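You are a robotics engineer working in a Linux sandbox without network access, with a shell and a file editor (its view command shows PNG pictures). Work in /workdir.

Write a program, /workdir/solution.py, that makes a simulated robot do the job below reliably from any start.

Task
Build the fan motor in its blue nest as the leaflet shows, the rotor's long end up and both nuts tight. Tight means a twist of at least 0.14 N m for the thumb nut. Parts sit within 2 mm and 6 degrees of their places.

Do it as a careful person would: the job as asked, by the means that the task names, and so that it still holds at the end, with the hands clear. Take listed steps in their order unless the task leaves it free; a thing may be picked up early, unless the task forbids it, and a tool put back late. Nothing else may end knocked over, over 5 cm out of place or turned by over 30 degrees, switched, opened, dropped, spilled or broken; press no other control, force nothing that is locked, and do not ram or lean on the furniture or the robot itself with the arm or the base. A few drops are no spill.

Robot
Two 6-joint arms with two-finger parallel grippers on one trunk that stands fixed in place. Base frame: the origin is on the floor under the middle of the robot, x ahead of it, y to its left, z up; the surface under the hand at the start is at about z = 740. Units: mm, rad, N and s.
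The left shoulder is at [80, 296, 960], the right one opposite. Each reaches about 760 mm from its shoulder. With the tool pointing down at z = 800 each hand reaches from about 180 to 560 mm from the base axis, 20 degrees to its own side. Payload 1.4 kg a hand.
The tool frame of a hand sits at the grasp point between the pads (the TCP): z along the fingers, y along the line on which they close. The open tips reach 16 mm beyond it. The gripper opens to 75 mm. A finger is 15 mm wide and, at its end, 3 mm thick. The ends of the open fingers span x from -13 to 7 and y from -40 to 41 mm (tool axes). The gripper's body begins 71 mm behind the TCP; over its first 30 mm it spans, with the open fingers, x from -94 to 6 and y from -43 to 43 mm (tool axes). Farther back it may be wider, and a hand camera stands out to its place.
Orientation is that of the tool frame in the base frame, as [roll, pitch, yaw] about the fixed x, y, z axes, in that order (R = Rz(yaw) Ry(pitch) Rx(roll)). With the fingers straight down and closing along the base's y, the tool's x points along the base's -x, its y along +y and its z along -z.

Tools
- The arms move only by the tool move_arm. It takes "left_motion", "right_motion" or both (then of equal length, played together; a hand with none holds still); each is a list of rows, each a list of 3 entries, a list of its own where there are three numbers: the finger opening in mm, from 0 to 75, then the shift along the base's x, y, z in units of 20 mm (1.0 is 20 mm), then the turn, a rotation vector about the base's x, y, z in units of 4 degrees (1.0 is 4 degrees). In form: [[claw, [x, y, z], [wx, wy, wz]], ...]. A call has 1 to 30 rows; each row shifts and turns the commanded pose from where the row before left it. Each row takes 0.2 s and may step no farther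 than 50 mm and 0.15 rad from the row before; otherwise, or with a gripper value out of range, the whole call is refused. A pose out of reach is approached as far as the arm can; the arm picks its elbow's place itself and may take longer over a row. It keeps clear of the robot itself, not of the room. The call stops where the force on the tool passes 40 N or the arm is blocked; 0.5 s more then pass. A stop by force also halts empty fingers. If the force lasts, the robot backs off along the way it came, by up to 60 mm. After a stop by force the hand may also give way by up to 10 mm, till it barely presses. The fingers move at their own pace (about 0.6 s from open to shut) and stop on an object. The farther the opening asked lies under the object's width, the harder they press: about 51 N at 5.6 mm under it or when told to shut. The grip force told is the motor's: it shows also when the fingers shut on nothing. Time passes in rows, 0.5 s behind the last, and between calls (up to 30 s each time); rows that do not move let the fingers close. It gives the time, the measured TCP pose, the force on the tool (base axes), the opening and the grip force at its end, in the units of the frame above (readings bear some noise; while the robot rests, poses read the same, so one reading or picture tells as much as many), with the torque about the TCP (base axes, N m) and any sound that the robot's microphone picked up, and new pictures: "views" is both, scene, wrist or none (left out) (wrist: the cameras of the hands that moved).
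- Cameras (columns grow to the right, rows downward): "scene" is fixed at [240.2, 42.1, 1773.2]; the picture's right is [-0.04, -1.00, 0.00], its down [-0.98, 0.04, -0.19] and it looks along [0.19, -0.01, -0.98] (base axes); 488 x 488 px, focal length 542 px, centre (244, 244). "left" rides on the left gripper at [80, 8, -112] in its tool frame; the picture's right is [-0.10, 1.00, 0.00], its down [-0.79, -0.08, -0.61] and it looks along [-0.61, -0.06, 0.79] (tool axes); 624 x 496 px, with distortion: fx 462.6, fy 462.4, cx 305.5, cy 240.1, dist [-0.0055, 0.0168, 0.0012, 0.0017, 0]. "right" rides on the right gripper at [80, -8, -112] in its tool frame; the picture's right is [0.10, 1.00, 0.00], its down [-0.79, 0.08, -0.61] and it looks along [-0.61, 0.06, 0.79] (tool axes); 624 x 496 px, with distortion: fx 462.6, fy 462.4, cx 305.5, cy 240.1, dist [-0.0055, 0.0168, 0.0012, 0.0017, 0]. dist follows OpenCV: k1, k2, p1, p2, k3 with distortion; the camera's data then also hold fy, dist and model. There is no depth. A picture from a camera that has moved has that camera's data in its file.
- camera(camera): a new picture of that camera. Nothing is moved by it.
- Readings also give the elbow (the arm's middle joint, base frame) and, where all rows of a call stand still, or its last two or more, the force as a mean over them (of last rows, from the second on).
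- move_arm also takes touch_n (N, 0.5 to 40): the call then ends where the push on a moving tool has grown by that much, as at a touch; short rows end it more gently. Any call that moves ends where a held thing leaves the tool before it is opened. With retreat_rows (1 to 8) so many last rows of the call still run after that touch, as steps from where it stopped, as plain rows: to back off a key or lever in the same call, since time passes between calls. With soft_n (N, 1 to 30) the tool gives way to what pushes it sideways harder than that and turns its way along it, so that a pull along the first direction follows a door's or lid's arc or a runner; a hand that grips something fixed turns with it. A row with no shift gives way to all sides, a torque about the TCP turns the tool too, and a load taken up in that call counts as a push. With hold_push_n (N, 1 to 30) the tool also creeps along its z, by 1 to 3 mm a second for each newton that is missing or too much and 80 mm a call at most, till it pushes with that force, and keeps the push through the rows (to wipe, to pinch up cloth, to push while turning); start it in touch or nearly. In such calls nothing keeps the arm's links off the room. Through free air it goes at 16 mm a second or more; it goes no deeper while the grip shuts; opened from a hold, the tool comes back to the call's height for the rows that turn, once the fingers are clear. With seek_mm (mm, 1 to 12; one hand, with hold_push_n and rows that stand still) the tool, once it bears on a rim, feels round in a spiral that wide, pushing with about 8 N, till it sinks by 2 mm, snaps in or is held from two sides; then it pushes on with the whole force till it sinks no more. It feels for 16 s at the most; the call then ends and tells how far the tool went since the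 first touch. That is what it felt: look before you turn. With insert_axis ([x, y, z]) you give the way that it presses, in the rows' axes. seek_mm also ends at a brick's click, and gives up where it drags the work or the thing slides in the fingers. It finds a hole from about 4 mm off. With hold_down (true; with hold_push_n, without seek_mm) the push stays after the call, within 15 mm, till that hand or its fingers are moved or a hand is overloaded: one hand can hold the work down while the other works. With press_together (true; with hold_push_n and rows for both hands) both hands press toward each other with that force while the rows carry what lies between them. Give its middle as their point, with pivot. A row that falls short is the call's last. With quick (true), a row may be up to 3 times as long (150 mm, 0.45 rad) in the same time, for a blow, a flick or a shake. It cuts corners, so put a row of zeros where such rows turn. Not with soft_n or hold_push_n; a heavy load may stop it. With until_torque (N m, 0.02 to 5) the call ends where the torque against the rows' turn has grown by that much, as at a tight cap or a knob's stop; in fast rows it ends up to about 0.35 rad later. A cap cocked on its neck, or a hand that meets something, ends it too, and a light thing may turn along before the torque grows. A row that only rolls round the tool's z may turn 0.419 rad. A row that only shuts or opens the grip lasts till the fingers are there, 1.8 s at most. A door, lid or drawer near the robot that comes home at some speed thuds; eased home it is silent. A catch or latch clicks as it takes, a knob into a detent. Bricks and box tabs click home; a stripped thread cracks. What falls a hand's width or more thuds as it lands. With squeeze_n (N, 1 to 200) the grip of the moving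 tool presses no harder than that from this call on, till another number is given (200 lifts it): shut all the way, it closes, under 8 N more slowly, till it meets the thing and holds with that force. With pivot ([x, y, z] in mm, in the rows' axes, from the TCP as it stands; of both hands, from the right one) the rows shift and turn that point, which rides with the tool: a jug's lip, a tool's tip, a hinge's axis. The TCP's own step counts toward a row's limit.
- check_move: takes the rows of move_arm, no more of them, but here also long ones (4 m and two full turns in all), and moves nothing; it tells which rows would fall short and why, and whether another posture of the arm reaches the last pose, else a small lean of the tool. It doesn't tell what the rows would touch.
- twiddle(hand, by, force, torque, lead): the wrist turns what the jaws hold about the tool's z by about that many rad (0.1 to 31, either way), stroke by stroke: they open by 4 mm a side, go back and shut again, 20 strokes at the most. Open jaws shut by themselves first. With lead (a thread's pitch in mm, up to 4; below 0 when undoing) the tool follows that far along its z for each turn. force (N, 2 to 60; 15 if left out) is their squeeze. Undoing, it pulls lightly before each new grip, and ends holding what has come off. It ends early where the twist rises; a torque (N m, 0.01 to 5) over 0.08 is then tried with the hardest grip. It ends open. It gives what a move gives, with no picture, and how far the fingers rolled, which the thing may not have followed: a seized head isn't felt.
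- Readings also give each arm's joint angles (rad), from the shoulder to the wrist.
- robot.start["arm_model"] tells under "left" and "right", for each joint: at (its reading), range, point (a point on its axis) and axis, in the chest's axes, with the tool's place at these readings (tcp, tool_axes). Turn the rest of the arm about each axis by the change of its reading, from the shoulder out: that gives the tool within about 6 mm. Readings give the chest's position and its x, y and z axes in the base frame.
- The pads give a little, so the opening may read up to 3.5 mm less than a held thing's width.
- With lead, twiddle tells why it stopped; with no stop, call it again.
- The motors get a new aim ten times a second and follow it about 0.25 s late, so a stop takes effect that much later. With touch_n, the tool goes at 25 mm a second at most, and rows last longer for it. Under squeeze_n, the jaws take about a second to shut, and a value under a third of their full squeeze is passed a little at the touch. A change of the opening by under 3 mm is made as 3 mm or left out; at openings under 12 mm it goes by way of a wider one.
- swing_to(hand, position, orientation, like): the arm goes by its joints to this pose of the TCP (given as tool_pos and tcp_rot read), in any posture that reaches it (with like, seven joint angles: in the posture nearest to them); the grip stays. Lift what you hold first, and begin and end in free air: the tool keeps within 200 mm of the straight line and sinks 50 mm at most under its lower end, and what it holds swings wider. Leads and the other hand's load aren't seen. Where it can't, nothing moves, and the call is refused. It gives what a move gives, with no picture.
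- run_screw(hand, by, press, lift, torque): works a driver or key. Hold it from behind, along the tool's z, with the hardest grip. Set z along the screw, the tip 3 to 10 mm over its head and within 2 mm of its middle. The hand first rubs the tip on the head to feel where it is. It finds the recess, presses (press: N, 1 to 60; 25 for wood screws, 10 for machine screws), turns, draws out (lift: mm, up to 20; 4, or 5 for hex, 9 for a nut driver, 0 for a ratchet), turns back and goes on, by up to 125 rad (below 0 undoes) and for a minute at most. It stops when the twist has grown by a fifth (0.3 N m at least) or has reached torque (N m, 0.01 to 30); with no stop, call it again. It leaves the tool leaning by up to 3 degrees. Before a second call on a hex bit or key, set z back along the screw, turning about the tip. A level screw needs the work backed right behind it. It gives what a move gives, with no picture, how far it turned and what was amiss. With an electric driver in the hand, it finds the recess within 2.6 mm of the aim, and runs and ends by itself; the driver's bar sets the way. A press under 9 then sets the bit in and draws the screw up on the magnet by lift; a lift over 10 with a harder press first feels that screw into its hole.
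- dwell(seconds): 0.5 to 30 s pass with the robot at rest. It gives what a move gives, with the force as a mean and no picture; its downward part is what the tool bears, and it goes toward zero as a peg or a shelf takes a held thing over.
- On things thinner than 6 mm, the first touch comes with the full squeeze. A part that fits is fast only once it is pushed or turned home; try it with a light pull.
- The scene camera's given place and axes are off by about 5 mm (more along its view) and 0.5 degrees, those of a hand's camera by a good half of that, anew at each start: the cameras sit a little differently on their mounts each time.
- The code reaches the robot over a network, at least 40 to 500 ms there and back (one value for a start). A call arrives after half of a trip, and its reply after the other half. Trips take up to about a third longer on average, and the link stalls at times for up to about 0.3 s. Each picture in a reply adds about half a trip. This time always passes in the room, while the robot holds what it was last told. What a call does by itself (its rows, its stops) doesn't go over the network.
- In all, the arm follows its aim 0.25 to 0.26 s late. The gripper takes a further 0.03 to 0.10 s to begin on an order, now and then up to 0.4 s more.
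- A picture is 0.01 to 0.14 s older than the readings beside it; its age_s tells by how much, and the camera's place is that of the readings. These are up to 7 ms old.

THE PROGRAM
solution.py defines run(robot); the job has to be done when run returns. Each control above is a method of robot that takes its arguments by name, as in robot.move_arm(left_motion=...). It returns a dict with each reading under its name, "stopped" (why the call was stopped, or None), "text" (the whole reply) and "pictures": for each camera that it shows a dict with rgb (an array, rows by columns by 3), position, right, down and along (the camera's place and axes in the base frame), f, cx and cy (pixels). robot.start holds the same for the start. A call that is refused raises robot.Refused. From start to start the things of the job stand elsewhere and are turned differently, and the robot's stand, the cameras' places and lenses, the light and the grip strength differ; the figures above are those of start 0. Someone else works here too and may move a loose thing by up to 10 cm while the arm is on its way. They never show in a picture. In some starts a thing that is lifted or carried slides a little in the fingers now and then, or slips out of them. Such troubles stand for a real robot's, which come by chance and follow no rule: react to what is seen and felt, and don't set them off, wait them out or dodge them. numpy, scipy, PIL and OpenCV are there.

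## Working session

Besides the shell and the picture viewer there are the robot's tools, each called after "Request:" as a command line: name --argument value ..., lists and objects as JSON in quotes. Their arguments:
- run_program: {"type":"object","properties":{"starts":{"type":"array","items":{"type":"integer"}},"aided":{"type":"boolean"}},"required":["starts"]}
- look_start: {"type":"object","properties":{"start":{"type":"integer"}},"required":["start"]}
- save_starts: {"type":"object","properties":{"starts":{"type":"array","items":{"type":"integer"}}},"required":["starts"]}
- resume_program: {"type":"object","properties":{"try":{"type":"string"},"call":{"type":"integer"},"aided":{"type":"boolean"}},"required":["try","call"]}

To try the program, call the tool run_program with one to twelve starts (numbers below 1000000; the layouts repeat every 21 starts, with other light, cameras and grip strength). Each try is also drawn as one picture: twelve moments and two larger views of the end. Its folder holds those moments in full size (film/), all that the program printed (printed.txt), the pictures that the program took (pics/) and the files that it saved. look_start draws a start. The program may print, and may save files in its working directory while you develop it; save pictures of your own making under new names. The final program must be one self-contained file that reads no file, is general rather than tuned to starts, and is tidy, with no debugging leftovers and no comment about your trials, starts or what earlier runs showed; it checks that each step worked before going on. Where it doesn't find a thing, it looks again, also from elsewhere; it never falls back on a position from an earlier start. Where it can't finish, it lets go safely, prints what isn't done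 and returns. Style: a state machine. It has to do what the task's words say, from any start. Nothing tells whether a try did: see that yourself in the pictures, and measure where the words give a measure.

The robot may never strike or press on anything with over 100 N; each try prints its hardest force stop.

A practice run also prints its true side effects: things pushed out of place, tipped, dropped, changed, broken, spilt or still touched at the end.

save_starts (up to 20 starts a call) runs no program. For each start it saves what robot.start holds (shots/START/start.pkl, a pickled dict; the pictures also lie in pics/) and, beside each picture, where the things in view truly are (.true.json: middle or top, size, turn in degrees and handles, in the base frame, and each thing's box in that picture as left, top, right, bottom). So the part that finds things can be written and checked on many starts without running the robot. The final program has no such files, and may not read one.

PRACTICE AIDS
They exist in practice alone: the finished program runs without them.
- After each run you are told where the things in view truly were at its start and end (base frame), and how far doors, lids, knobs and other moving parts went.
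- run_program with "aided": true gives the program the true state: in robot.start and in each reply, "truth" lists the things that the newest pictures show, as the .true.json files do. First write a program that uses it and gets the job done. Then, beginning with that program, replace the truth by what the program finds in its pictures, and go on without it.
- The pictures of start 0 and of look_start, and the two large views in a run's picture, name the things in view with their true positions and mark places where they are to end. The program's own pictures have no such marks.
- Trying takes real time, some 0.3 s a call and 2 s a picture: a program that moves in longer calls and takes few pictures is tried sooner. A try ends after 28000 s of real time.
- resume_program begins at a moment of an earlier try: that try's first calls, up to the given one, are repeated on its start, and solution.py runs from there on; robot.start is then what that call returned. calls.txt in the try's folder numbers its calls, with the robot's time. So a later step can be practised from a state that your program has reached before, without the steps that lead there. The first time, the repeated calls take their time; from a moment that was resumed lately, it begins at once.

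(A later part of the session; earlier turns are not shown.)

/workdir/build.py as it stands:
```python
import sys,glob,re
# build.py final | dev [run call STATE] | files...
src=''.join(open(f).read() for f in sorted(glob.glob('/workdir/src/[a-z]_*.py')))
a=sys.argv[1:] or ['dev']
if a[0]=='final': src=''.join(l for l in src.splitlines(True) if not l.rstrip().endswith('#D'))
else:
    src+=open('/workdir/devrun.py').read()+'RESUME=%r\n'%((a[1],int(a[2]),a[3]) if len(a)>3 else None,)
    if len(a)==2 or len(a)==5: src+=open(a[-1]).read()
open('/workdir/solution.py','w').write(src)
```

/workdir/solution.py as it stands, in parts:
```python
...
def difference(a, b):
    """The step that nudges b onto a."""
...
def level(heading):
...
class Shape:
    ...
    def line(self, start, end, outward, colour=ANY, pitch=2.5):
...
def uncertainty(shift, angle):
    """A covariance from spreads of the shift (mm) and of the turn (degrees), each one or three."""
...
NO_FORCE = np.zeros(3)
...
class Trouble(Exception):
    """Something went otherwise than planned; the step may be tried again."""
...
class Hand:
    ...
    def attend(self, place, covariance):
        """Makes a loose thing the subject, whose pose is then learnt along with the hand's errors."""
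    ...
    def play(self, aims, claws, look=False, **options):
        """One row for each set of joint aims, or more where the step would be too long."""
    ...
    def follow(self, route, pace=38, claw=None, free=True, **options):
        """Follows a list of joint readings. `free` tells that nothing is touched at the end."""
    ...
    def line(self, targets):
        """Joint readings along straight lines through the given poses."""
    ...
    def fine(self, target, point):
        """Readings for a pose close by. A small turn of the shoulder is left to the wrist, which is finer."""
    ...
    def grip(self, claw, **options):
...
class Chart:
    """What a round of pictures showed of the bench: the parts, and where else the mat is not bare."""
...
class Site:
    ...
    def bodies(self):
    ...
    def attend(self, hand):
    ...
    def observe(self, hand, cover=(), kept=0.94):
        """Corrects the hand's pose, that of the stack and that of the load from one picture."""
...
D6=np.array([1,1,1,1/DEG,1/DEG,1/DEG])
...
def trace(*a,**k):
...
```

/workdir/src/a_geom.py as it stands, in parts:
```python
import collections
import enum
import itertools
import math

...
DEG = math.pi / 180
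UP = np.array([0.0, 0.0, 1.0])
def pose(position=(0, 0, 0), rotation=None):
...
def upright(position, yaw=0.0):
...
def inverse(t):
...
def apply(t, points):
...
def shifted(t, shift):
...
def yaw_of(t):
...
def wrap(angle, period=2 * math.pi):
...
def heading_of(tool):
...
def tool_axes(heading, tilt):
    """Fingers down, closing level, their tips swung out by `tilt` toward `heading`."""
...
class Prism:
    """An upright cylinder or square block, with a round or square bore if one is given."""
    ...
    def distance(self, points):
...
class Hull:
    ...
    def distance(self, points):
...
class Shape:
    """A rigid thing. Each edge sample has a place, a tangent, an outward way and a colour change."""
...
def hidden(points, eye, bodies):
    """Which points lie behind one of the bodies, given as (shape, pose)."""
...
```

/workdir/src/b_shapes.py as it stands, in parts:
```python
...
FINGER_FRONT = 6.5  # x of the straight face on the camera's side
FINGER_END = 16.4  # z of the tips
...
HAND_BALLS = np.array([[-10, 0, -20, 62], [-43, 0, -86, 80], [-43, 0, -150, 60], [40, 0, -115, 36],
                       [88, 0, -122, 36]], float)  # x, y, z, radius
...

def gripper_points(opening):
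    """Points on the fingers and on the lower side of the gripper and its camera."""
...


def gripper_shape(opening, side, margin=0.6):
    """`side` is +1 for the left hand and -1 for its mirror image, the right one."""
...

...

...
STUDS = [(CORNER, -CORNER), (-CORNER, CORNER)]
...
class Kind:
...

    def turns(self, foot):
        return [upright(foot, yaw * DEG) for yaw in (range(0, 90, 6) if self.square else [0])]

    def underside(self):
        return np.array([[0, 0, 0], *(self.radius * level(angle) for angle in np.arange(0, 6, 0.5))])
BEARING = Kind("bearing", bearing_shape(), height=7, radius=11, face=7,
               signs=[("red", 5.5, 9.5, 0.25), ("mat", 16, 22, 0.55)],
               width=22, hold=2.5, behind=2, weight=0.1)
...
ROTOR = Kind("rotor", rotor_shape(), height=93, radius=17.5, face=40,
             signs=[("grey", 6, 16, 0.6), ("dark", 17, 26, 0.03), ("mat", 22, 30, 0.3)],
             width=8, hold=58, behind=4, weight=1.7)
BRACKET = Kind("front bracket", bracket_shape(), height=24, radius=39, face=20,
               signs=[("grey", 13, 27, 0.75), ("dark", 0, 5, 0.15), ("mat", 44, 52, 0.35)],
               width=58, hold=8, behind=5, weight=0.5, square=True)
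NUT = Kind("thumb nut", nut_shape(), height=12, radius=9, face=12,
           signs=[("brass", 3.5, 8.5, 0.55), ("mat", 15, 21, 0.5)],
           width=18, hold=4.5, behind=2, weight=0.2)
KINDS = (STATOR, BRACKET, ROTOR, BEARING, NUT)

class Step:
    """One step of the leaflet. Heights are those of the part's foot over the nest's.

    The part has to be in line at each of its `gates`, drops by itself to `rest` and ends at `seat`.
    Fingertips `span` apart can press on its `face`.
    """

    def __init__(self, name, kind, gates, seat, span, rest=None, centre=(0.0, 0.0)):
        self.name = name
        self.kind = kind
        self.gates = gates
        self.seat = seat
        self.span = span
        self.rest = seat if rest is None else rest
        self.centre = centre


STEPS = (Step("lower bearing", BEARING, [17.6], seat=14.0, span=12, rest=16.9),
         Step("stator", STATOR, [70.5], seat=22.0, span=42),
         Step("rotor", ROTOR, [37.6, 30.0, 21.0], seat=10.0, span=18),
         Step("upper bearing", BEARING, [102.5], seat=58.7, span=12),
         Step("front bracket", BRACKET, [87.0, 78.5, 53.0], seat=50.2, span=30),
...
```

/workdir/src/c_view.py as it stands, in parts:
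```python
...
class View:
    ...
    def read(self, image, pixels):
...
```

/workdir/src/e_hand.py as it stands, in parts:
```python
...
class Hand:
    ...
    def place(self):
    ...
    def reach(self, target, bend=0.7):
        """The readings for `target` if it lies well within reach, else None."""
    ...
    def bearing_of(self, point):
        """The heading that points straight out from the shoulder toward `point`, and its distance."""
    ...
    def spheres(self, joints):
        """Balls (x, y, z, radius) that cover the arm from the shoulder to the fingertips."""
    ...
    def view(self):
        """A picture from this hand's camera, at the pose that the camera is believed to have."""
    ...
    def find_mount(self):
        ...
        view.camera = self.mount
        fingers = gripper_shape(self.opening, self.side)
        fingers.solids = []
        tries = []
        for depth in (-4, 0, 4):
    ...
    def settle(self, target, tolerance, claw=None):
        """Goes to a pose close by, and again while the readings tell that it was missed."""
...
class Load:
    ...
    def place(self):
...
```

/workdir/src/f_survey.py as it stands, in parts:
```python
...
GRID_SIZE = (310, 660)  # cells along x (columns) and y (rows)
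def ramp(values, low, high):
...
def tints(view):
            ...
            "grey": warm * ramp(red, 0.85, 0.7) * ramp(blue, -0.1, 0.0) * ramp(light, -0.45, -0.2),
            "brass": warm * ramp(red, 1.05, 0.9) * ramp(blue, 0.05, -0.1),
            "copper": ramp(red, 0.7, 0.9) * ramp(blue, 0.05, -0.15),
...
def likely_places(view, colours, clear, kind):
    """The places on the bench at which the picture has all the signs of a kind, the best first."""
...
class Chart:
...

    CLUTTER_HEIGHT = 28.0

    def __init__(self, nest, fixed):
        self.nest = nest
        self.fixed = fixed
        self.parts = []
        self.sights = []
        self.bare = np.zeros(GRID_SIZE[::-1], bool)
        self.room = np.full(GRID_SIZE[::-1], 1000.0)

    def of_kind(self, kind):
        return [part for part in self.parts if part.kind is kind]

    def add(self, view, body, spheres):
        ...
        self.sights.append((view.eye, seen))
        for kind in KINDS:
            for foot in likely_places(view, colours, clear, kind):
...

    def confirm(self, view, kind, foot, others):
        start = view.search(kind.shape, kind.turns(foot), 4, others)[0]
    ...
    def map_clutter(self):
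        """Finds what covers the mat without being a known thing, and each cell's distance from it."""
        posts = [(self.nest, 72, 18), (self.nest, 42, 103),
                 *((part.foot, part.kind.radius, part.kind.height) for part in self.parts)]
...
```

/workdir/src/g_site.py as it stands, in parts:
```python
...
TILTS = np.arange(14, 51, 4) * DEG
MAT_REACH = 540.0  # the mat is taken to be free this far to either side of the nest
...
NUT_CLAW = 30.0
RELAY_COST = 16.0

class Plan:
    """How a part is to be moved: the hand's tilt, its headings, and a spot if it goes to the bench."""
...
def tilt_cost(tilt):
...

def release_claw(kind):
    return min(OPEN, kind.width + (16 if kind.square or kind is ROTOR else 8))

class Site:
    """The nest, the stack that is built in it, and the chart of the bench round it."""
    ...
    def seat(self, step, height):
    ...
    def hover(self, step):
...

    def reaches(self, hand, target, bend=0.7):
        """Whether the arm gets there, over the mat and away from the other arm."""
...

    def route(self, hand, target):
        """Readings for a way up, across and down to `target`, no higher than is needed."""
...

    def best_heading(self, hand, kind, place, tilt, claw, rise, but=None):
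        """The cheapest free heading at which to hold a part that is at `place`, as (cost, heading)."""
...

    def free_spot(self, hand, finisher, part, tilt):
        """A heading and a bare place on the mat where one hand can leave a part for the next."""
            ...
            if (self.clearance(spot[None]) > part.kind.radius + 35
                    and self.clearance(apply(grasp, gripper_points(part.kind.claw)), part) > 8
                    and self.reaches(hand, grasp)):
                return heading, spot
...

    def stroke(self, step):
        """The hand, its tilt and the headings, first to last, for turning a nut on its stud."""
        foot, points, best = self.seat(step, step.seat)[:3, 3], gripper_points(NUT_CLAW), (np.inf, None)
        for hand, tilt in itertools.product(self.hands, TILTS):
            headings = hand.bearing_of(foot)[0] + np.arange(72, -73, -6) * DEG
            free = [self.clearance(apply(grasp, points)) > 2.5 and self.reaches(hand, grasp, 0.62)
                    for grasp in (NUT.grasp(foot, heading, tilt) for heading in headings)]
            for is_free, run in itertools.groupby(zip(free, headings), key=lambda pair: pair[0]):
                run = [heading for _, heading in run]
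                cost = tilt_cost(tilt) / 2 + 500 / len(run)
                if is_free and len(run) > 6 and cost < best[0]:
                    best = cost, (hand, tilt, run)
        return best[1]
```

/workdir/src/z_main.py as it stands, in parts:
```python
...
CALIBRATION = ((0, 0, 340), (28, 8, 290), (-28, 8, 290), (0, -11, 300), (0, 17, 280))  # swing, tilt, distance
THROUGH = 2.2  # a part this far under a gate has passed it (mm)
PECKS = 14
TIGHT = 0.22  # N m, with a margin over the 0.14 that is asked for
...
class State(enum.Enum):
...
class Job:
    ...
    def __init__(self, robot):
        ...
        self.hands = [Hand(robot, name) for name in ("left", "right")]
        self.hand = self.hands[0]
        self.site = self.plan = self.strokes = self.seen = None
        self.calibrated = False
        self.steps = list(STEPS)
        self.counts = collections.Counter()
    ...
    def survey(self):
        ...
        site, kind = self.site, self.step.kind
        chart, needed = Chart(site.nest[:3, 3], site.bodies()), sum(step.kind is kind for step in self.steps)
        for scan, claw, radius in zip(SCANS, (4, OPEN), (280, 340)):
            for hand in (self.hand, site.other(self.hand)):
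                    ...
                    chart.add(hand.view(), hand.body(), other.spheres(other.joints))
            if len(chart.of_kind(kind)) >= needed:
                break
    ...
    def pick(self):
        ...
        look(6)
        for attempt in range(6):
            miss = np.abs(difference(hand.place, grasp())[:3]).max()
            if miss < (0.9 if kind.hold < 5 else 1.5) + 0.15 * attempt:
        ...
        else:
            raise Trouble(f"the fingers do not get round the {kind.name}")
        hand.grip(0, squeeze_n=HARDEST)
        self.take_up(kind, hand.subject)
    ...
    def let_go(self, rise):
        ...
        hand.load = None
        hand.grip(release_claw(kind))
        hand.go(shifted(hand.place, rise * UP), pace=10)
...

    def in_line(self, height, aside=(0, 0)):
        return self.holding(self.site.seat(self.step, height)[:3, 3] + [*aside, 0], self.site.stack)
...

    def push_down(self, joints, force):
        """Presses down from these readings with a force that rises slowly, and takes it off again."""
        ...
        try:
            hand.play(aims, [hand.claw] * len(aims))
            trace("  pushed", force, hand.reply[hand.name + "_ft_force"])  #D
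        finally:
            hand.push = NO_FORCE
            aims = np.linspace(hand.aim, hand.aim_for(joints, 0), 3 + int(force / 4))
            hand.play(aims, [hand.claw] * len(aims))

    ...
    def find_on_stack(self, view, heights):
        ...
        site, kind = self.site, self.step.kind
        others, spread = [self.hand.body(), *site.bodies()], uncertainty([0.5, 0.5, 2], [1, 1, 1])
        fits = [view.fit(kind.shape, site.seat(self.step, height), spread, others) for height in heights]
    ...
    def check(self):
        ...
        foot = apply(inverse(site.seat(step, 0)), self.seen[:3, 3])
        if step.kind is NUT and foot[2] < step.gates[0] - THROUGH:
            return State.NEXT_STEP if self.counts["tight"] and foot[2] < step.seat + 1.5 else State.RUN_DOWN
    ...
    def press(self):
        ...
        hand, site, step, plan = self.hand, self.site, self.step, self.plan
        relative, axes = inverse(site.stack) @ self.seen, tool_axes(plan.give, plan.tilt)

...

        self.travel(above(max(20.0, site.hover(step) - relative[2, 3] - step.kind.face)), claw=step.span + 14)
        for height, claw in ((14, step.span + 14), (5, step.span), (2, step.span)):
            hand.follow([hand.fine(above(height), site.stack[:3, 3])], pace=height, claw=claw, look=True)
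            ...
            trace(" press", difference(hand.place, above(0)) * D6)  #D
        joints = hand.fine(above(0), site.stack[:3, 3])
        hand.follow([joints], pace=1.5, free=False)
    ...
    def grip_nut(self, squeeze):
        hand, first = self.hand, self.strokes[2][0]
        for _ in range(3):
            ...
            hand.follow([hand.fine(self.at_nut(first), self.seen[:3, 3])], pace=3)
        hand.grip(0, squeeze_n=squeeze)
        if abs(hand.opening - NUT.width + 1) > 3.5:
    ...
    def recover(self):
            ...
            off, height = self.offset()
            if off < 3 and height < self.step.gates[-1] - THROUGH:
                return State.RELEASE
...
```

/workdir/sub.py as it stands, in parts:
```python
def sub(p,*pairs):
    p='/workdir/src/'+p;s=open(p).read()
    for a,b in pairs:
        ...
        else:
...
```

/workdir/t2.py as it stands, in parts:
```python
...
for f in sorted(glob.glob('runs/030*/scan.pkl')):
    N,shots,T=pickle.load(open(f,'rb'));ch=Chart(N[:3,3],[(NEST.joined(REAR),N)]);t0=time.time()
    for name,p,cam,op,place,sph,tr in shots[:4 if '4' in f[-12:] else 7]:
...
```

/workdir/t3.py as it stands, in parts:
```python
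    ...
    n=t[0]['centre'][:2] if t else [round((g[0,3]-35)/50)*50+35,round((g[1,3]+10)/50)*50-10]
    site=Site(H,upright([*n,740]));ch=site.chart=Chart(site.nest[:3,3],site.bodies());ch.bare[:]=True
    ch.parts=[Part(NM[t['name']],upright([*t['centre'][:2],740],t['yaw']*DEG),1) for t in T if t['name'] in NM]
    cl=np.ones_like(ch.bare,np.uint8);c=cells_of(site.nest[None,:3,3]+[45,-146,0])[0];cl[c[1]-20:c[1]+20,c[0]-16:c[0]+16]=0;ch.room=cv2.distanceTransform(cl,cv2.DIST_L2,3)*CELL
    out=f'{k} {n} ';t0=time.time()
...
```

```bash
cd /workdir && cat > /tmp/e1.py <<'EOF'
import sys; sys.path.insert(0,'/workdir')
from sub import sub
sub('a_geom.py',
 ("import enum\n","import enum\nimport functools\n"),
 ("def gripper_points(opening):","@functools.lru_cache(maxsize=64)\ndef gripper_points(opening):"),
 ("def gripper_shape(opening, side, margin=0.6):","@functools.lru_cache(maxsize=64)\ndef gripper_shape(opening, side, margin=0.6):"),
)
sub('e_hand.py',
 ("""        fingers = gripper_shape(self.opening, self.side)
        fingers.solids = []
""","""        fingers = Shape()
        fingers.samples = gripper_shape(self.opening, self.side).samples
"""),
)
sub('b_shapes.py',
 ('signs=[("grey", 13, 27, 0.75),','signs=[("alloy", 13, 27, 0.6),'),
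 (("    def turns(self, foot):","    def underside"),
'''    def release_claw(self):
        return min(75.0, self.width + (8 if self.height < 20 else 16))

    def turns(self, foot):
        return [upright(foot, yaw * DEG) for yaw in (range(0, 90, 6) if self.square else [0])]

'''),
 (("class Step:","STEPS = "),
'''class Step:
    """One step of the leaflet. Heights are those of the part's foot over the nest's.

    The part has to be in line at each of its `gates`, and has passed one when it is `through` below it.
    It drops by itself to `rest` and ends at `seat`. Fingertips `span` apart can press on its `face`.
    """

    def __init__(self, name, kind, gates, seat, span, rest=None, through=2.2, centre=(0.0, 0.0)):
        self.name = name
        self.kind = kind
        self.gates = gates
        self.seat = seat
        self.span = span
        self.rest = seat if rest is None else rest
        self.through = through
        self.centre = centre


'''),
 ('Step("upper bearing", BEARING, [102.5], seat=58.7, span=12)','Step("upper bearing", BEARING, [102.5], seat=58.7, span=12, through=4.0)'),
)
sub('f_survey.py',
 ('''            "brass": warm''','''            "alloy": warm * ramp(red, 0.85, 0.7) * ramp(blue, 0.11, 0.16) * ramp(light, -0.45, -0.2),
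            "brass": warm'''),
 (("    CLUTTER_HEIGHT = 28.0","    def of_kind"),
'''    CLUTTER_HEIGHT = 28.0
    SPINDLES = Shape([Prism(13, (0, 112)), *(Prism(10, (0, 92), centre) for centre in STUDS)])

    def __init__(self, nest, fixed, kinds):
        self.nest = nest
        self.fixed = fixed
        self.kinds = kinds
        self.parts = []
        self.sights = []
        self.bare = np.zeros(GRID_SIZE[::-1], bool)
        self.room = np.full(GRID_SIZE[::-1], 1000.0)

'''),
 (("        for kind in KINDS:","    def confirm"),
'''        for kind in self.kinds:
            for foot in likely_places(view, colours, clear, kind):
                taken = [part.foot for part in self.parts if part.kind is not kind and part.kind.square]
                on_stack = hidden(foot[None] + kind.face * UP, view.eye, [(self.SPINDLES, self.nest)])[0]
                if not on_stack and all(np.linalg.norm(foot - other) > 40 for other in [self.nest[:3, 3], *taken]):
                    self.confirm(view, kind, foot, [body, *self.fixed])
        self.map_clutter()

'''),
 ("posts = [(self.nest, 72, 18), (self.nest, 42, 103),","posts = [(self.nest[:3, 3], 72, 18), (self.nest[:3, 3], 42, 103),"),
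)
sub('g_site.py',
 (("def release_claw(kind):","class Site:"),
'''def crowding(gap):
    return 1.2 * max(0.0, 4.5 - gap) ** 2 if gap > -4 else np.inf


def pressing(top, heading, tilt):
    """The tool's pose at which the fingertips bear on either side of `top`."""
    axes = tool_axes(heading, tilt)
    return pose(top - axes @ [FINGER_FRONT - 1.5, 0, FINGER_END], axes)


'''),
 (("    def reaches(self","    def route("),
'''    def gaps(self, tool, claw, but=None):
        """How far the gripper keeps from things at large, and from the studs and the shaft."""
        rods = self.built.rods()
        local = apply(inverse(tool) @ self.stack, rods[:, :3])
        return (self.clearance(apply(tool, gripper_points(claw)), but),
                min((solid.distance(local) - rods[:, 3]).min() for solid in gripper_shape(claw, 1, 0).solids))

    def strain(self, hand, target, bend=0.7):
        """The cost of a pose: the arm should be well bent, over the mat and away from the other arm."""
        joints = hand.reach(target, bend)
        if joints is None:
            return np.inf
        own, other = hand.spheres(joints), self.other(hand).spheres(self.other(hand).joints)
        apart = np.linalg.norm(own[:, None, :3] - other[:, :3], axis=2) - own[:, 3:] - other[:, 3]
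        if apart.min() < 0 or np.abs(own[-len(HAND_BALLS):, 1] - self.nest[1, 3]).max() > MAT_REACH:
            return np.inf
        return 50 * max(0.0, 1.2 - joints[2]) ** 2

'''),
 (("    def best_heading(","    def free_spot("),
'''    def best_heading(self, hand, kind, place, tilt, rise, crowd):
        """The cheapest heading at which to hold a part that is at `place`, as (cost, heading)."""
        foot = place[:3, 3]
        bearing, best = hand.bearing_of(foot)[0], (np.inf, None)
        if hand.reach(kind.grasp(foot, bearing, tilt)) is None:
            return best
        pitch = 90 * DEG if kind.square else 7.5 * DEG
        for swing in sorted(wrap(yaw_of(place) - bearing, pitch) + np.arange(-9, 10) * pitch, key=abs):
            cost, grasp = 0.15 * abs(swing) / DEG, kind.grasp(foot, bearing + swing, tilt)
            if cost >= best[0] or abs(swing) > 66 * DEG:
                break
            cost += crowd(grasp)
            if cost < best[0]:
                cost += self.strain(hand, grasp)
            if cost < best[0] and self.strain(hand, shifted(grasp, rise * UP), 0.62) < np.inf:
                best = cost, bearing + swing
        return best

    def taking(self, hand, part, tilt):
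        return self.best_heading(hand, part.kind, part.place, tilt, 30,
                                 lambda grasp: sum(map(crowding, self.gaps(grasp, part.kind.claw, part))))

    def giving(self, hand, step, tilt):
        kind = step.kind

        def crowd(grasp):
            gaps = [self.gaps(grasp, claw) for claw in (kind.width - 1, kind.release_claw())]
            if kind is not NUT:
                top = self.seat(step, step.seat + kind.face)[:3, 3]
                gaps.append((np.inf, self.gaps(pressing(top, heading_of(grasp), tilt), step.span)[1] + 1.5))
            return sum(map(crowding, np.min(gaps, axis=0)))

        return self.best_heading(hand, kind, self.seat(step, step.rest), tilt, self.hover(step) - step.rest, crowd)

    def plan(self, step, may_relay):
        """The cheapest way to bring a part to its seat; it may be better set down nearer first."""
        ways = [(hand, tilt, tilt_cost(tilt), *self.giving(hand, step, tilt)) for hand in self.hands for tilt in TILTS]
        takes = {(hand, tilt, part): self.taking(hand, part, tilt)
                 for hand in self.hands for tilt in TILTS for part in self.chart.of_kind(step.kind)}
        plans = [Plan(base + giving + takes[hand, tilt, part][0], hand, part, tilt, takes[hand, tilt, part][1], give)
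                 for hand, tilt, base, giving, give in ways for part in self.chart.of_kind(step.kind)]
        best = min(plans, key=lambda plan: plan.cost)
        finisher, _, base, giving, _ = min(ways, key=lambda way: way[2] + way[3])
        (hand, tilt, part), (taking, take) = min(takes.items(), key=lambda item: tilt_cost(item[0][1]) + item[1][0])
        relayed = tilt_cost(tilt) / 2 + taking + base + giving + RELAY_COST * (2 if step.kind is ROTOR else 1)
        if may_relay and relayed < best.cost:
            spot = self.free_spot(hand, finisher, part, tilt)
            if spot:
                return Plan(relayed, hand, part, tilt, take, *spot)
        return best if best.cost < np.inf else None

'''),
 ("""                    and self.clearance(apply(grasp, gripper_points(part.kind.claw)), part) > 8
                    and self.reaches(hand, grasp)):""","""                    and min(self.gaps(grasp, part.kind.claw, part)) > 8 and self.strain(hand, grasp) < np.inf):"""),
 (("    def stroke(self",None),
'''    def stroke(self, step):
        """The hand, its tilt and the headings, first to last, for turning a nut on its stud."""
        foot, best = self.seat(step, step.seat)[:3, 3], (np.inf, None)
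        for hand, tilt in itertools.product(self.hands, TILTS):
            headings = hand.bearing_of(foot)[0] + np.arange(66, -67, -6) * DEG
            strains = {}
            for heading in headings:
                grasp = NUT.grasp(foot, heading, tilt)
                roomy = min(*self.gaps(grasp, NUT.width), *self.gaps(grasp, NUT_CLAW)) > 3
                strains[heading] = self.strain(hand, grasp) if roomy else np.inf
            for is_free, run in itertools.groupby(headings, key=lambda heading: strains[heading] < np.inf):
                run = list(run)
                cost = tilt_cost(tilt) + 500 / len(run) + np.mean([strains[heading] for heading in run])
                if is_free and len(run) > 6 and cost < best[0]:
                    best = cost, (hand, tilt, run)
        return best[1]
'''),
 ("RELAY_COST = 16.0","RELAY_COST = 12.0"),
)
EOF
python /tmp/e1.py && sed -i 's/Chart(site.nest\[:3,3\],site.bodies())/Chart(site.nest,site.bodies(),KINDS)/; s/cl\[c\[1\]-20:c\[1\]+20,c\[0\]-16:c\[0\]+16\]=0/cl[c[1]-19:c[1]+19,c[0]-12:c[0]+12]=0/' t3.py && sed -i 's/Chart(N\[:3,3\],\[(NEST.joined(REAR),N)\])/Chart(N,[(NEST.joined(REAR),N)],KINDS)/' t2.py && (python t3.py 0 1 2 3 4 5 6 7 8 9 > /tmp/t3a.txt 2>&1 & python t3.py 10 11 12 13 14 15 16 17 18 19 > /tmp/t3b.txt 2>&1; wait; cat /tmp/t3a.txt /tmp/t3b.txt); python t2.py
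```

```text
runs/030_start43/scan.pkl 1.6 ['bea', 'sta', 'rot', 'bea', 'thu', 'fro']
runs/030_start46/scan.pkl 1.5 ['sta', 'rot', 'bea', 'bea', 'thu', 'thu']
runs/030_start47/scan.pkl 1.4 ['rot', 'thu', 'sta', 'bea', 'bea', 'thu']
runs/030_start48/scan.pkl 1.5 ['sta', 'thu', 'thu', 'fro', 'rot', 'bea', 'bea']
runs/030_start50/scan.pkl 3.1 ['sta', 'bea', 'thu', 'rot', 'fro', 'thu', 'bea']
runs/030_start51/scan.pkl 3.0 ['bea', 'sta', 'rot', 'bea', 'thu', 'fro', 'thu']
runs/030_start52/scan.pkl 3.1 ['sta', 'bea', 'fro', 'rot', 'thu', 'thu', 'bea']
runs/030_start55/scan.pkl 2.9 ['sta', 'bea', 'bea', 'thu', 'fro', 'thu', 'rot']
919Traceback (most recent call last):
  File "/tmp/e1.py", line 3, in <module>
    sub('a_geom.py',
    ~~~^^^^^^^^^^^^^
     ("import enum\n","import enum\nimport functools\n"),
     ^^^^^^^^^^^^^^^^^^^^^^^^^^^^^^^^^^^^^^^^^^^^^^^^^^^^
     ("def gripper_points(opening):","@functools.lru_cache(maxsize=64)\ndef gripper_points(opening):"),
     ^^^^^^^^^^^^^^^^^^^^^^^^^^^^^^^^^^^^^^^^^^^^^^^^^^^^^^^^^^^^^^^^^^^^^^^^^^^^^^^^^^^^^^^^^^^^^^^^^^
     ("def gripper_shape(opening, side, margin=0.6):","@functools.lru_cache(maxsize=64)\ndef gripper_shape(opening, side, margin=0.6):"),
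     ^^^^^^^^^^^^^^^^^^^^^^^^^^^^^^^^^^^^^^^^^^^^^^^^^^^^^^^^^^^^^^^^^^^^^^^^^^^^^^^^^^^^^^^^^^^^^^^^^^^^^^^^^^^^^^^^^^^^^^^^^^^^^^^^^^^^
    )
    ^
  File "/workdir/sub.py", line 7, in sub
    assert s.count(a)==1,(p,a,s.count(a))
           ^^^^^^^^^^^^^
AssertionError: ('/workdir/src/a_geom.py', 'def gripper_points(opening):', 0)
```

```bash
cd /workdir && python - <<'EOF'
s=open('/tmp/e1.py').read()
s=s.replace(''' ("import enum\\n","import enum\\nimport functools\\n"),
''',''' ("import enum\\n","import enum\\nimport functools\\n"))
sub('b_shapes.py',
''')
open('/tmp/e1.py','w').write(s)
EOF
python /tmp/e1.py && sed -i 's/Chart(site.nest\[:3,3\],site.bodies())/Chart(site.nest,site.bodies(),KINDS)/; s/cl\[c\[1\]-20:c\[1\]+20,c\[0\]-16:c\[0\]+16\]=0/cl[c[1]-19:c[1]+19,c[0]-12:c[0]+12]=0/' t3.py && sed -i 's/Chart(N\[:3,3\],\[(NEST.joined(REAR),N)\])/Chart(N,[(NEST.joined(REAR),N)],KINDS)/' t2.py && (python t3.py 0 1 2 3 4 5 6 7 8 9 > /tmp/t3a.txt 2>&1 & python t3.py 10 11 12 13 14 15 16 17 18 19 > /tmp/t3b.txt 2>&1; wait; cat /tmp/t3a.txt /tmp/t3b.txt); python t2.py
```

```text
/workdir/src/g_site.py:178: RuntimeWarning: overflow encountered in multiply
  bare = cv2.distanceTransform(self.chart.bare.astype(np.uint8), cv2.DIST_L2, 3) * CELL
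0 [535.0, 90.0] l18/-45c12 l18/-0c10 l38/-22c20 l18/-22c3 r18/43c22>l18/-0c6 l30/-22c7 [l30:78] l34/-22c18 [l26:132]  18
1 [535.0, 190.0] l18/-45c13 l34/-0c15 l18/-15c1 l18/-15c1 r22/43c16>l18/-0c3 l18/-15c2 [l18:90] r18/43c13>l18/-8c1 [l26:132]  18
2 [535.0, 40.0] l26/-37c13 l26/-0c13 l34/-30c14 r46/49c39>l26/-30c5 l26/-0c9 l30/-30c8 [l30:66] r34/38c9 [l22:132]  17
3 [535.0, 140.0] l18/-45c12 l34/-0c18 l34/-15c9 l22/-15c3 l18/-0c8 l22/-22c4 [l22:84] l18/-15c1 [l26:132]  17
4 [535.0, -10.0] l26/-37c15 l30/-0c19 l46/-37c40 l30/-30c8 r30/0c18 r30/30c7 [r34:60] l22/-30c5 [l26:132]  15
5 [535, -10] l26/-37c15 r26/0c17 l34/-30c13 l34/-30c10 r30/0c14 r30/30c8 [r34:60] r42/38c34 [l26:132]  16
6 [585.0, -10.0] r34/37c19 l38/0c28 r34/30c11 l34/-30c15 r38/0c29 r38/22c19 [r42:48] l34/-30c9 [l34:96]  17
7 [535.0, -10.0] l26/-37c15 l30/0c15 r34/30c14 r38/30c26 r30/0c18 r30/30c7 [r34:60] l22/-30c5 [l26:132]  16
8 [535.0, -10.0] l26/-37c15 l30/0c19 r26/30c6 l50/-43c45>r26/30c7 r30/0c16 r30/30c7 [r34:60] r26/38c6 [l26:132]  16
9 [535.0, 190.0] l18/-45c13 l46/-43c73>l18/-0c4 l18/-15c0 l18/-15c1 l18/-0c8 l22/-15c2 [l18:90] r38/43c28>l18/-8c1 [l26:132]  18
10 [535.0, 190.0] l18/-45c12 l34/0c12 l18/-15c0 l18/-15c1 l18/0c7 l18/-15c2 [l18:90] l30/-7c7 [l26:132]  16
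11 [535.0, 40.0] l26/-37c13 l26/0c12 l26/-30c5 l26/-30c5 r34/0c19 r34/30c10 [l30:66] r38/38c25 [l22:132]  16
12 [535.0, -10.0] l26/-37c15 l30/0c13 r26/30c6 r26/30c7 r30/0c12 r30/30c7 [r34:60] l22/-30c4 [l26:132]  16
13 [535.0, -10.0] l26/-37c15 l30/-0c15 r26/30c6 l30/-30c8 r30/0c13 r30/30c7 [r34:60] r26/38c6 [l26:132]  16
14 [585.0, -10.0] r34/37c19 l38/-0c28 r34/30c11 l34/-30c16 r38/0c27 r38/22c18 [r42:48] r34/30c11 [l34:96]  17
15 [535, 90] l18/-45c12 l30/0c16 l34/-22c11 l18/-22c3 l30/0c12 l30/-22c7 [l30:78] l34/-22c29 [l26:132]  17
/workdir/src/g_site.py:178: RuntimeWarning: overflow encountered in multiply
  bare = cv2.distanceTransform(self.chart.bare.astype(np.uint8), cv2.DIST_L2, 3) * CELL
16 [535, 90] l18/-45c12 l18/-0c8 l34/-22c10 l34/-22c12 l38/-0c35 l34/-22c11 [l30:78] r18/43c12>l18/-22c1 [l26:132]  18
17 [535.0, 40.0] l26/-37c13 l26/-0c15 l34/-30c14 l26/-30c5 r34/0c23 l34/-30c8 [l30:66] r34/38c9 [l22:132]  16
18 [535, 90] l26/-37c14 l18/-0c8 l18/-22c2 l26/-22c7 r18/43c23>l18/-0c6 l26/-22c6 [l30:78] r18/43c12>l18/-22c1 [l26:132]  18
19 [535.0, 90.0] l18/-45c12 l18/0c8 l18/-22c2 l18/-22c2 r18/43c19>l18/0c6 l34/-22c10 [l30:78] l30/-22c10 [l26:132]  18
runs/030_start43/scan.pkl 1.6 ['bea', 'sta', 'rot', 'bea', 'thu', 'fro']
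runs/030_start46/scan.pkl 1.6 ['sta', 'rot', 'bea', 'bea', 'thu', 'thu']
runs/030_start47/scan.pkl 1.7 ['rot', 'thu', 'sta', 'bea', 'bea', 'thu']
runs/030_start48/scan.pkl 1.8 ['sta', 'thu', 'thu', 'fro', 'rot', 'bea', 'bea']
runs/030_start50/scan.pkl 3.0 ['sta', 'bea', 'thu', 'rot', 'fro', 'thu', 'bea']
runs/030_start51/scan.pkl 2.7 ['bea', 'sta', 'rot', 'bea', 'thu', 'fro', 'thu']
runs/030_start52/scan.pkl 2.8 ['sta', 'bea', 'fro', 'rot', 'thu', 'thu', 'bea']
runs/030_start55/scan.pkl 3.0 ['sta', 'bea', 'bea', 'thu', 'fro', 'thu', 'rot']
919
```

```bash
cd /workdir && cat > /tmp/e2.py <<'EOF'
import sys; sys.path.insert(0,'/workdir')
from sub import sub
sub('z_main.py',
 ("THROUGH = 2.2  # a part this far under a gate has passed it (mm)\n","SLIDE = 0.4  # a load that bears on something slides outward by about this (mm)\n"),
 ("        chart, needed = Chart(site.nest[:3, 3], site.bodies()), sum(step.kind is kind for step in self.steps)\n",
  "        kinds = [step.kind for step in self.steps]\n        chart = Chart(site.nest, site.bodies(), [other for other in KINDS if other in kinds])\n"),
 ("len(chart.of_kind(kind)) >= needed","len(chart.of_kind(kind)) >= kinds.count(kind)"),
 (("        for attempt in range(6):\n            miss = np.abs(difference(hand.place, grasp())","        else:\n            raise Trouble(f\"the fingers do not get round"),
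'''        for attempt in range(4):
            tolerance = (0.9 if kind.hold < 5 else 1.5) + 0.25 * attempt
            if np.abs(difference(hand.place, grasp())[:3]).max() < tolerance:
                break
            hand.settle(grasp(), 0.8 * tolerance)
            look(4)
'''),
 ("hand.grip(release_claw(kind))","hand.grip(kind.release_claw())"),
 (("    def in_line(self","    def push_down("),
'''    def in_line(self, height, aside=0.0):
        return self.holding(self.site.seat(self.step, height)[:3, 3] + aside, self.site.stack)

    def move_load(self, *heights, aside=0.0, look=True, **options):
        hand = self.hand
        route = [hand.fine(self.in_line(height, aside), hand.load.place[:3, 3]) for height in heights]
        hand.follow(route, look=look, **options)
        if look:
            self.site.observe(hand)
        trace(" ->", np.array(heights), (difference(hand.place, self.in_line(0))[3:] / DEG).round(1),  #D
              apply(inverse(self.site.seat(self.step, 0)), hand.load.place[:3, 3]).round(1), hand.push[2] or "")  #D
        return self.offset()

    def insert(self):
        hand, site, step = self.hand, self.site, self.step
        site.attend(hand)
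        self.travel(self.in_line(site.hover(step) + 3), look=True)
        site.observe(hand)
        trace(" hover", self.offset())  #D
        self.descend(step.gates[0] + 3)
        for gate, below in zip(step.gates, [*step.gates[1:], step.rest - 3]):
            self.pass_gate(gate)
            self.slide_down(below + 3)
        return State.RELEASE

    def descend(self, goal):
        """Brings the load down in line through free air, looking on the way."""
        for _ in range(6):
            height = self.offset()[1]
            if height < goal + 2:
                return
            self.move_load(max(height - 28, goal + 7 * (height > goal + 16)), pace=7)
        raise Trouble(f"something holds the {self.step.name} up")

    def pass_gate(self, gate):
        """Pecks until the load goes in; after some tries it feels round about the line."""
        step, hand = self.step, self.hand
        shallow = step.rest > gate - step.through
        inward = -SLIDE * level(hand.bearing_of(self.site.stack[:3, 3])[0])
        for peck in range(PECKS):
            if self.offset()[1] < gate - step.through:
                return
            aside = inward + 0.8 * level(2.4 * peck) * (peck > 5 and not shallow)
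            if peck:
                self.move_load(gate + 6, aside=aside, pace=3, look=False)
                self.move_load(gate + 2.5, aside=aside, pace=2)
            off, height = self.move_load(gate + 1, gate - step.through - 3.5, aside=aside, pace=1.5, free=False,
                                         look=shallow)
            if height < gate - step.through or shallow and off < 0.55 + 0.03 * peck and height < gate + 0.7:
                return
        raise Trouble(f"the {step.name} does not go in")

    def slide_down(self, goal):
        """Lowers the load where it is guided. If it binds, it is pushed and backed off by turns, then left."""
        height, stalls = self.offset()[1], 0
        while height > goal + 1.4 and stalls < 6:
            if stalls % 2 == 0 and stalls:
                self.move_load(height + 4, pace=2, free=False, look=False)
            self.hand.push = -1.5 * stalls * (stalls % 2) * UP
            before, height = height, self.move_load(max(goal - 1, height - 10), pace=2.5, free=False)[1]
            self.hand.push = NO_FORCE
            stalls = stalls + 1 if before - height < 1 else 0

'''),
 ("""            hand.play(aims, [hand.claw] * len(aims))
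            trace(""","""            hand.play(aims, hand.claw)
            trace("""),
 ("""3 + int(force / 4))
            hand.play(aims, [hand.claw] * len(aims))""","""3 + int(force / 4))
            hand.play(aims, hand.claw)"""),
 ("uncertainty([0.5, 0.5, 2], [1, 1, 1])","uncertainty([0.5, 0.5, 2], [1, 1, 1] if kind.square else [4, 4, 1])"),
 ("foot[2] < step.gates[0] - THROUGH:","foot[2] < step.gates[0] - step.through:"),
 ("height < self.step.gates[-1] - THROUGH:","height < self.step.gates[-1] - self.step.through:"),
 (("        relative, axes = inverse(site.stack) @ self.seen","        self.travel(above(max"),
'''        relative = inverse(site.stack) @ self.seen

        def above(height):
            return pressing(apply(site.stack @ relative, step.kind.face * UP) + height * UP, plan.give, plan.tilt)

'''),
 (("        for height, claw in ((14, step.span + 14)","        joints = hand.fine(above(0)"),
'''        for height, claw in ((14, step.span + 14), (4, step.span)):
            hand.follow([hand.fine(above(height), site.stack[:3, 3])], pace=height, claw=claw, look=True)
            site.observe(hand, [(step.kind.shape, site.stack @ relative)])
            trace(" press", difference(hand.place, above(0)) * D6)  #D
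        hand.settle(above(2), 1.3)
        trace(" press", difference(hand.place, above(0)) * D6)  #D
'''),
 (("        hand, first = self.hand, self.strokes[2][0]","        hand.grip(0, squeeze_n=squeeze)"),
'''        hand = self.hand
        hand.settle(self.at_nut(self.strokes[2][0]), 1.6)
        trace("  nut miss", difference(hand.place, self.at_nut(self.strokes[2][0]))[:3])  #D
'''),
)
EOF
python /tmp/e2.py && python build.py dev && python -c "import ast;ast.parse(open('solution.py').read())" && python -m pyflakes solution.py 2>&1 | head
```

```text
python3.13: No module named pyflakes
```

Request:
run_program --starts '[64,67]' --aided true

```text
start 64: the program ran to its end; ended at 1553 s after 767 calls; force stops 0; side effects: none; picture: runs/038_start64/film.png
truly, at the start (base frame, mm): ball bearing middle [447.0, 117.0, 743.0], turned 10.0 degrees; ball bearing middle [554.0, 414.0, 743.0], turned 34.0 degrees; wound stator middle [650.0, 172.0, 758.0], turned -180.0 degrees; rotor middle [419.0, 237.0, 786.0], turned -60.0 degrees; front motor bracket middle [553.0, -96.0, 752.0], turned 109.0 degrees; thumb nut middle [331.0, 111.0, 746.0], turned -154.0 degrees; thumb nut middle [543.0, -180.0, 746.0], turned -48.0 degrees; rear motor bracket middle [535.0, 190.0, 783.0], turned -90.0 degrees
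truly, at the end (base frame, mm): ball bearing middle [535.0, 190.0, 802.0], turned 22.0 degrees; wound stator middle [535.0, 189.0, 780.0], turned 179.0 degrees; rotor middle [535.0, 190.0, 796.0], turned -65.0 degrees; front motor bracket middle [535.0, 190.0, 802.0], turned 179.0 degrees; thumb nut middle [558.0, 166.0, 816.0], turned 176.0 degrees; thumb nut middle [416.0, 262.0, 748.0], turned -2.0 degrees; rear motor bracket middle [535.0, 190.0, 783.0], turned -91.0 degrees
Not done: second nut. Last trouble: the thumb nut is no longer where it was.

start 67: the program ran to its end; ended at 567 s after 300 calls; force stops 0; side effects: none; picture: runs/038_start67/film.png
truly, at the start (base frame, mm): ball bearing middle [394.0, -120.0, 743.0], turned -128.0 degrees; ball bearing middle [458.0, 155.0, 743.0], turned -105.0 degrees; wound stator middle [564.0, 141.0, 758.0], turned 31.0 degrees; rotor middle [668.0, 31.0, 786.0], turned 56.0 degrees; front motor bracket middle [362.0, -219.0, 752.0], turned 57.0 degrees; thumb nut middle [449.0, -50.0, 746.0], turned -62.0 degrees; thumb nut middle [336.0, -56.0, 746.0], turned -129.0 degrees; rear motor bracket middle [535.0, -10.0, 783.0], turned -90.0 degrees
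truly, at the end (base frame, mm): ball bearing middle [535.0, -10.0, 841.0], turned -118.0 degrees; wound stator middle [534.0, -10.0, 780.0], turned 90.0 degrees; rotor middle [535.0, -10.0, 796.0], turned 35.0 degrees; front motor bracket middle [362.0, -219.0, 752.0], turned 57.0 degrees; thumb nut middle [449.0, -50.0, 746.0], turned -62.0 degrees; thumb nut middle [336.0, -56.0, 746.0], turned -129.0 degrees; rear motor bracket middle [535.0, -10.0, 783.0], turned -90.0 degrees
Not done: upper bearing, front bracket, first nut, second nut. Last trouble: the upper bearing does not go home.
```

```bash
cd /workdir && ls runs | tail -3 && cut -c1-210 runs/038_start67/log.txt | grep -v '^$' | awk '/== SURVEY upper/{f=1} f' | head -120
```

```text
037_start63
038_start64
038_start67
== SURVEY upper bearing call 127 pics 72 t 258.7 real 230
  chart [('bearing', 464.0, 160.0), ('thumb nut', 454.0, -43.0), ('thumb nut', 343.0, -49.0), ('front bracket', 371.0, -214.0)]
  plan left 7.9 [463.59 160.22 740.  ] [ 30.  -22.5 -29.1] None
== PICK upper bearing call 133 pics 77 t 273.2 real 240
  see 0.91 [ 2.11 -0.29 -0.13 -0.   -0.01  0.  ] miss [-16.88   8.89  49.11  -0.24  -0.55   0.34]
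  see 0.04 [-0.01 -0.19 -0.03  0.    0.    0.  ] miss [-2.9   1.26 13.86 -0.1   0.06  0.02]
TROUBLE PICK the bearing is no longer where it was
== RECOVER upper bearing call 135 pics 79 t 279.8 real 243
  truth [('ball bear', 535.0, -10.0, 14.0, 0), ('ball bear', 464.0, 87.0, 0.0, 0), ('wound sta', 535.0, -9.0, 22.0, 0), ('rotor', 535.0, -9.0, 10.0, 0), ('front mot', 362.0, -219.0, 0.0, 0), ('thumb nut', 449.0
== CHECK upper bearing call 137 pics 79 t 281.7 real 244
[0.94/82][0.82/432] on stack 0.4 141 [ 0.07  0.18 65.33 -1.25  2.74 -0.  ]
== SURVEY upper bearing call 138 pics 80 t 284.6 real 245
  chart [('thumb nut', 454.0, -45.0), ('bearing', 470.0, 93.0), ('thumb nut', 342.0, -49.0), ('front bracket', 371.0, -214.0)]
  plan right 5.7 [469.88  92.79 740.  ] [26.  45.  31.1] None
== PICK upper bearing call 144 pics 85 t 299.1 real 255
  see 0.92 [ 1.13 -0.82 -0.08  0.01 -0.02 -0.  ] miss [-12.14 -13.91  51.34   0.37  -0.34  -0.33]
  see 0.95 [ 0.1   0.5  -0.19  0.   -0.01 -0.  ] miss [ 0.08 -0.35 17.48  0.38 -0.3  -0.14]
  see 0.96 [-0.03  0.39  0.1  -0.01 -0.05  0.  ] miss [ 1.    0.44  3.77  0.22 -0.14 -0.12]
  { 150 taken }
  see 0.96 [ 0.44  0.18  0.46  0.   -0.04 -0.01] miss [-0.31 -0.8   0.34  0.07  0.33 -0.09]
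  closed 20.7 [ 4.62  0.14 19.96]
[h0.96] at [ 4.54 -0.04 19.97]
== INSERT upper bearing call 152 pics 90 t 313.3 real 264
[h0.88][0.79/34][0.80/409] hover (0.17732414279926562, 117.02836378666518)
[h0.90][0.95/44][0.78/454] -> [105.5] [ 0.3 -0.1  0.1] [ -0.5   0.2 104.5] 
 -> [103.5  95. ] [ 0.5 -0.3  0.1] [ 1.7  1.7 99.7] 
 -> [108.5] [0.1 0.3 0. ] [ -1.2  -0.1 107.7] 
[h0.91][0.95/38][0.81/450] -> [105.] [0.3 0.  0. ] [  0.4   1.  106.7] 
 -> [103.5  95. ] [ 0.6 -0.5 -0. ] [  2.9   2.5 100.3] 
 -> [108.5] [-0.1  0.4 -0.1] [ -1.9  -0.9 105.5] 
[h0.89][0.96/54][0.79/462] -> [105.] [-0.1  0.3 -0.1] [ -1.9  -1.4 104.2] 
 -> [103.5  95. ] [ 0.5 -0.7 -0.1] [  3.4   2.  100.1] 
 -> [108.5] [-0.2  0.5 -0.1] [ -2.1  -1.4 103.7] 
[h0.89][0.95/58][0.80/464] -> [105.] [-0.3  0.5 -0.1] [ -2.   -1.4 103. ] 
 -> [103.5  95. ] [ 0.4 -0.6 -0. ] [ 2.9  1.8 99.6] 
 -> [108.5] [-0.1  0.2 -0.1] [ -0.4  -0.2 107.7] 
[h0.89][0.98/53][0.74/459] -> [105.] [-0.1  0.2 -0.1] [ -1.1  -0.9 103.6] 
 -> [103.5  95. ] [ 0.4 -0.6 -0. ] [ 3.   1.7 99.6] 
 -> [108.5] [-0.3  0.5 -0.1] [ -2.3  -1.6 103.9] 
[h0.87][0.96/56][0.81/463] -> [105.] [-0.2  0.4 -0.1] [ -1.4  -1.  101.6] 
 -> [103.5  95. ] [ 0.4 -0.6 -0. ] [ 3.1  1.7 99.6] 
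 -> [108.5] [-0.1  0.5 -0. ] [ -1.8  -0.7 104.6] 
[h0.89][0.98/51][0.72/458] -> [105.] [-0.   0.4 -0. ] [ -1.5  -0.6 105.6] 
 -> [103.5  95. ] [ 0.6 -0.5 -0.1] [ 3.3  2.8 99.8] 
 -> [108.5] [-0.2  0.4 -0.1] [ -1.2  -0.9 103.3] 
[h0.90][0.96/50][0.80/458] -> [105.] [-0.   0.1 -0.1] [  0.1  -0.1 101.5] 
 -> [103.5  95. ] [ 0.5 -0.7 -0.1] [ 3.4  2.  98.8] 
 -> [108.5] [-0.2  0.3 -0. ] [ -0.7  -0.7 110.4] 
[h0.85][0.97/62][0.82/463] -> [105.] [-0.5  0.8 -0. ] [ -1.   -0.9 100.9] 
 -> [103.5  95. ] [ 0.5 -0.7 -0. ] [ 3.9  2.3 99.5] 
 -> [108.5] [ 0.   0.2 -0.1] [ -0.6   0.  105.2] 
[h0.90][0.94/50][0.78/455] -> [105.] [ 0.1 -0.  -0. ] [  0.1  -0.2 100.9] 
 -> [103.5  95. ] [ 0.7 -0.6 -0.1] [ 2.7  2.3 98.8] 
 -> [108.5] [-0.   0.1 -0. ] [ -0.5  -0.6 107.6] 
[h0.91][0.96/49][0.74/458] -> [105.] [-0.   0.2 -0.1] [ -1.   -1.  105.4] 
 -> [103.5  95. ] [ 0.4 -0.5 -0.1] [ 3.1  1.3 99.1] 
 -> [108.5] [ 0.1  0.3 -0.1] [ -0.2  -0.5 108.4] 
[h0.91][0.96/48][0.73/459] -> [105.] [ 0.2  0.6 -0.1] [ -1.1  -0.9 106.1] 
 -> [103.5  95. ] [ 0.8 -0.3 -0. ] [ 2.8  2.1 99.2] 
 -> [108.5] [ 0.   0.6 -0.2] [ -1.4  -1.5 106.4] 
[h0.89][0.98/54][0.77/463] -> [105.] [ 0.1  0.5 -0.1] [ -1.3  -1.1 103.1] 
 -> [103.5  95. ] [ 0.9 -0.6  0. ] [ 3.3  2.1 98.9] 
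 -> [108.5] [0.3 0.3 0. ] [ -0.3  -0.2 110.1] 
[h0.87][0.95/62][0.78/463] -> [105.] [-0.1  0.7 -0. ] [ -0.7  -1.1 100.6] 
 -> [103.5  95. ] [ 0.7 -0.5 -0. ] [ 4.4  2.1 99.9] 
TROUBLE INSERT the upper bearing does not go in
== RECOVER upper bearing call 194 pics 105 t 393.3 real 417
  truth [('ball bear', 535.0, -10.0, 14.0, 0), ('ball bear', 534.0, -11.0, 101.0, 1), ('wound sta', 535.0, -10.0, 22.0, 0), ('rotor', 534.0, -10.0, 9.0, 2), ('front mot', 362.0, -219.0, 0.0, 0), ('thumb nut', 4
== INSERT upper bearing call 196 pics 105 t 395.6 real 423
[h0.89][0.87/39][0.67/438] hover (3.179956364400774, 115.96803216293733)
[h0.90][0.87/45][0.72/457] -> [105.5] [ 0.2  0.3 -0. ] [ -0.5  -0.9 104.6] 
 -> [103.5  95. ] [ 0.5 -0.  -0. ] [ 1.4  0.6 98.6] 
 -> [108.5] [ 0.1  0.5 -0. ] [ -1.1  -0.9 107. ] 
[h0.90][0.93/54][0.78/461] -> [105.] [ 0.2  0.5 -0. ] [ -1.   -0.9 102.7] 
 -> [103.5  95. ] [ 1.  -0.4  0.1] [ 3.   2.2 99. ] 
 -> [108.5] [ 0.5  0.3 -0.1] [  0.3  -0.7 109.7] 
[h0.91][0.98/54][0.74/457] -> [105.] [ 0.4  0.3 -0.1] [ -0.4  -0.9 102.6] 
 -> [103.5  95. ] [ 0.9 -0.3 -0. ] [ 2.7  1.5 98.7] 
 -> [108.5] [ 0.4  0.4 -0. ] [ -0.8  -0.8 106.9] 
[h0.89][0.95/59][0.77/461] -> [105.] [ 0.2  0.7 -0. ] [ -0.3  -0.9 100.6] 
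 -> [103.5  95. ] [ 1.2 -0.4  0.1] [  4.4   3.1 100.2] 
 -> [108.5] [ 0.7  0.5 -0. ] [  0.3   0.3 107. ] 
[h0.93][0.91/44][0.70/454] -> [105.] [ 0.3  0.2 -0.2] [ -0.1  -1.  104.6] 
 -> [103.5  95. ] [ 0.9 -0.5  0. ] [ 3.3  1.8 98.8] 
 -> [108.5] [ 0.4  0.3 -0. ] [ -0.2  -0.6 107.8] 
[h0.91][0.91/43][0.73/454] -> [105.] [ 0.2  0.5 -0. ] [ -0.2  -1.  106.8] 
 -> [103.5  95. ] [ 1.  -0.4  0.1] [ 3.6  2.  99.6] 
 -> [108.5] [ 0.1  0.2 -0.1] [  0.   -0.6 109.1] 
[h0.91][0.95/39][0.70/451] -> [105.] [ 0.3  0.3 -0.1] [  0.6  -0.9 107.1] 
 -> [103.5  95. ] [ 0.5 -0.7 -0.1] [ 3.9  1.3 98.7] 
 -> [108.5] [-0.2  0.2  0.1] [ -1.2  -1.9 108.7] 
[h0.91][0.91/46][0.78/456] -> [105.] [-0.   0.2  0.1] [ -0.8  -1.  106.7] 
 -> [103.5  95. ] [ 0.6 -0.9  0.1] [ 3.7  1.7 98.4] 
[h0.90][0.69/39][0.74/441] -> [88.45] [ 0.8 -1.1  0.1] [ 4.6  2.5 99.5] 
[h0.89][0.91/33][0.74/440] -> [89.48] [ 1.  -1.2  0.1] [ 4.5  2.5 99.6] -1.5
 -> [103.6] [-0.   0.4  0.1] [ -0.3  -0.1 100.3] 
[h0.93][0.91/33][0.75/440] -> [89.6] [ 0.8 -1.   0.1] [ 4.3  2.5 99.6] 
[h0.91][0.91/32][0.75/440] -> [89.6] [ 0.9 -1.1  0.1] [ 4.2  2.5 99.3] -4.5
 -> [103.25] [-0.   0.3  0.1] [ 0.6  0.1 99.9] 
[h0.91][1.00/36][0.79/443] -> [89.25] [ 0.8 -0.9  0.1] [ 3.   1.7 99.8] 
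[h0.91][0.90/41][0.78/445] -> [89.78] [ 0.8 -0.8  0.1] [ 2.6  1.6 99.2] -7.5
== RELEASE upper bearing call 228 pics 120 t 457.6 real 577
  pushed 3 [-1.9, -2.0, 2.4]
== CHECK upper bearing call 233 pics 120 t 464.5 real 587
[0.96/52][0.79/421] on stack 0.88 164 [-0.07  0.28 99.82  1.28 -1.92 -0.  ]
== PRESS upper bearing call 234 pics 121 t 465.7 real 588
[0.95/20][0.72/388] press [ 1.65 -0.6  12.38  0.04 -0.11  0.03]
[0.95/19][0.74/406] press [ 1.72  0.67  6.82  0.55 -0.23  0.19]
 press [ 1.31  0.62  2.3   0.52 -0.14  0.09]
  pushed 28 [1.1, -0.1, 24.3]
== CHECK upper bearing call 243 pics 123 t 481.8 real 607
[0.97/78][0.85/441] on stack 0.98 164 [ 0.25  0.32 99.32  5.86 -9.69  0.  ]
== PRESS upper bearing call 244 pics 124 t 483.0 real 608
[0.94/33][0.84/407] press [-0.03  0.24 12.23 -0.11  0.14  0.11]
[0.95/22][0.83/392] press [ 1.7   1.37  8.43  0.38 -0.55 -0.06]
 press [-0.52 -0.42  0.63 -0.23  0.08 -0.04]
  pushed 32 [3.7, 1.7, 27.9]
== CHECK upper bearing call 255 pics 126 t 502.0 real 634
[0.94/96][0.85/455] on stack 0.96 164 [ 0.27  0.34 98.75  4.65 -8.45 -0.  ]
== PRESS upper bearing call 256 pics 127 t 503.3 real 635
```

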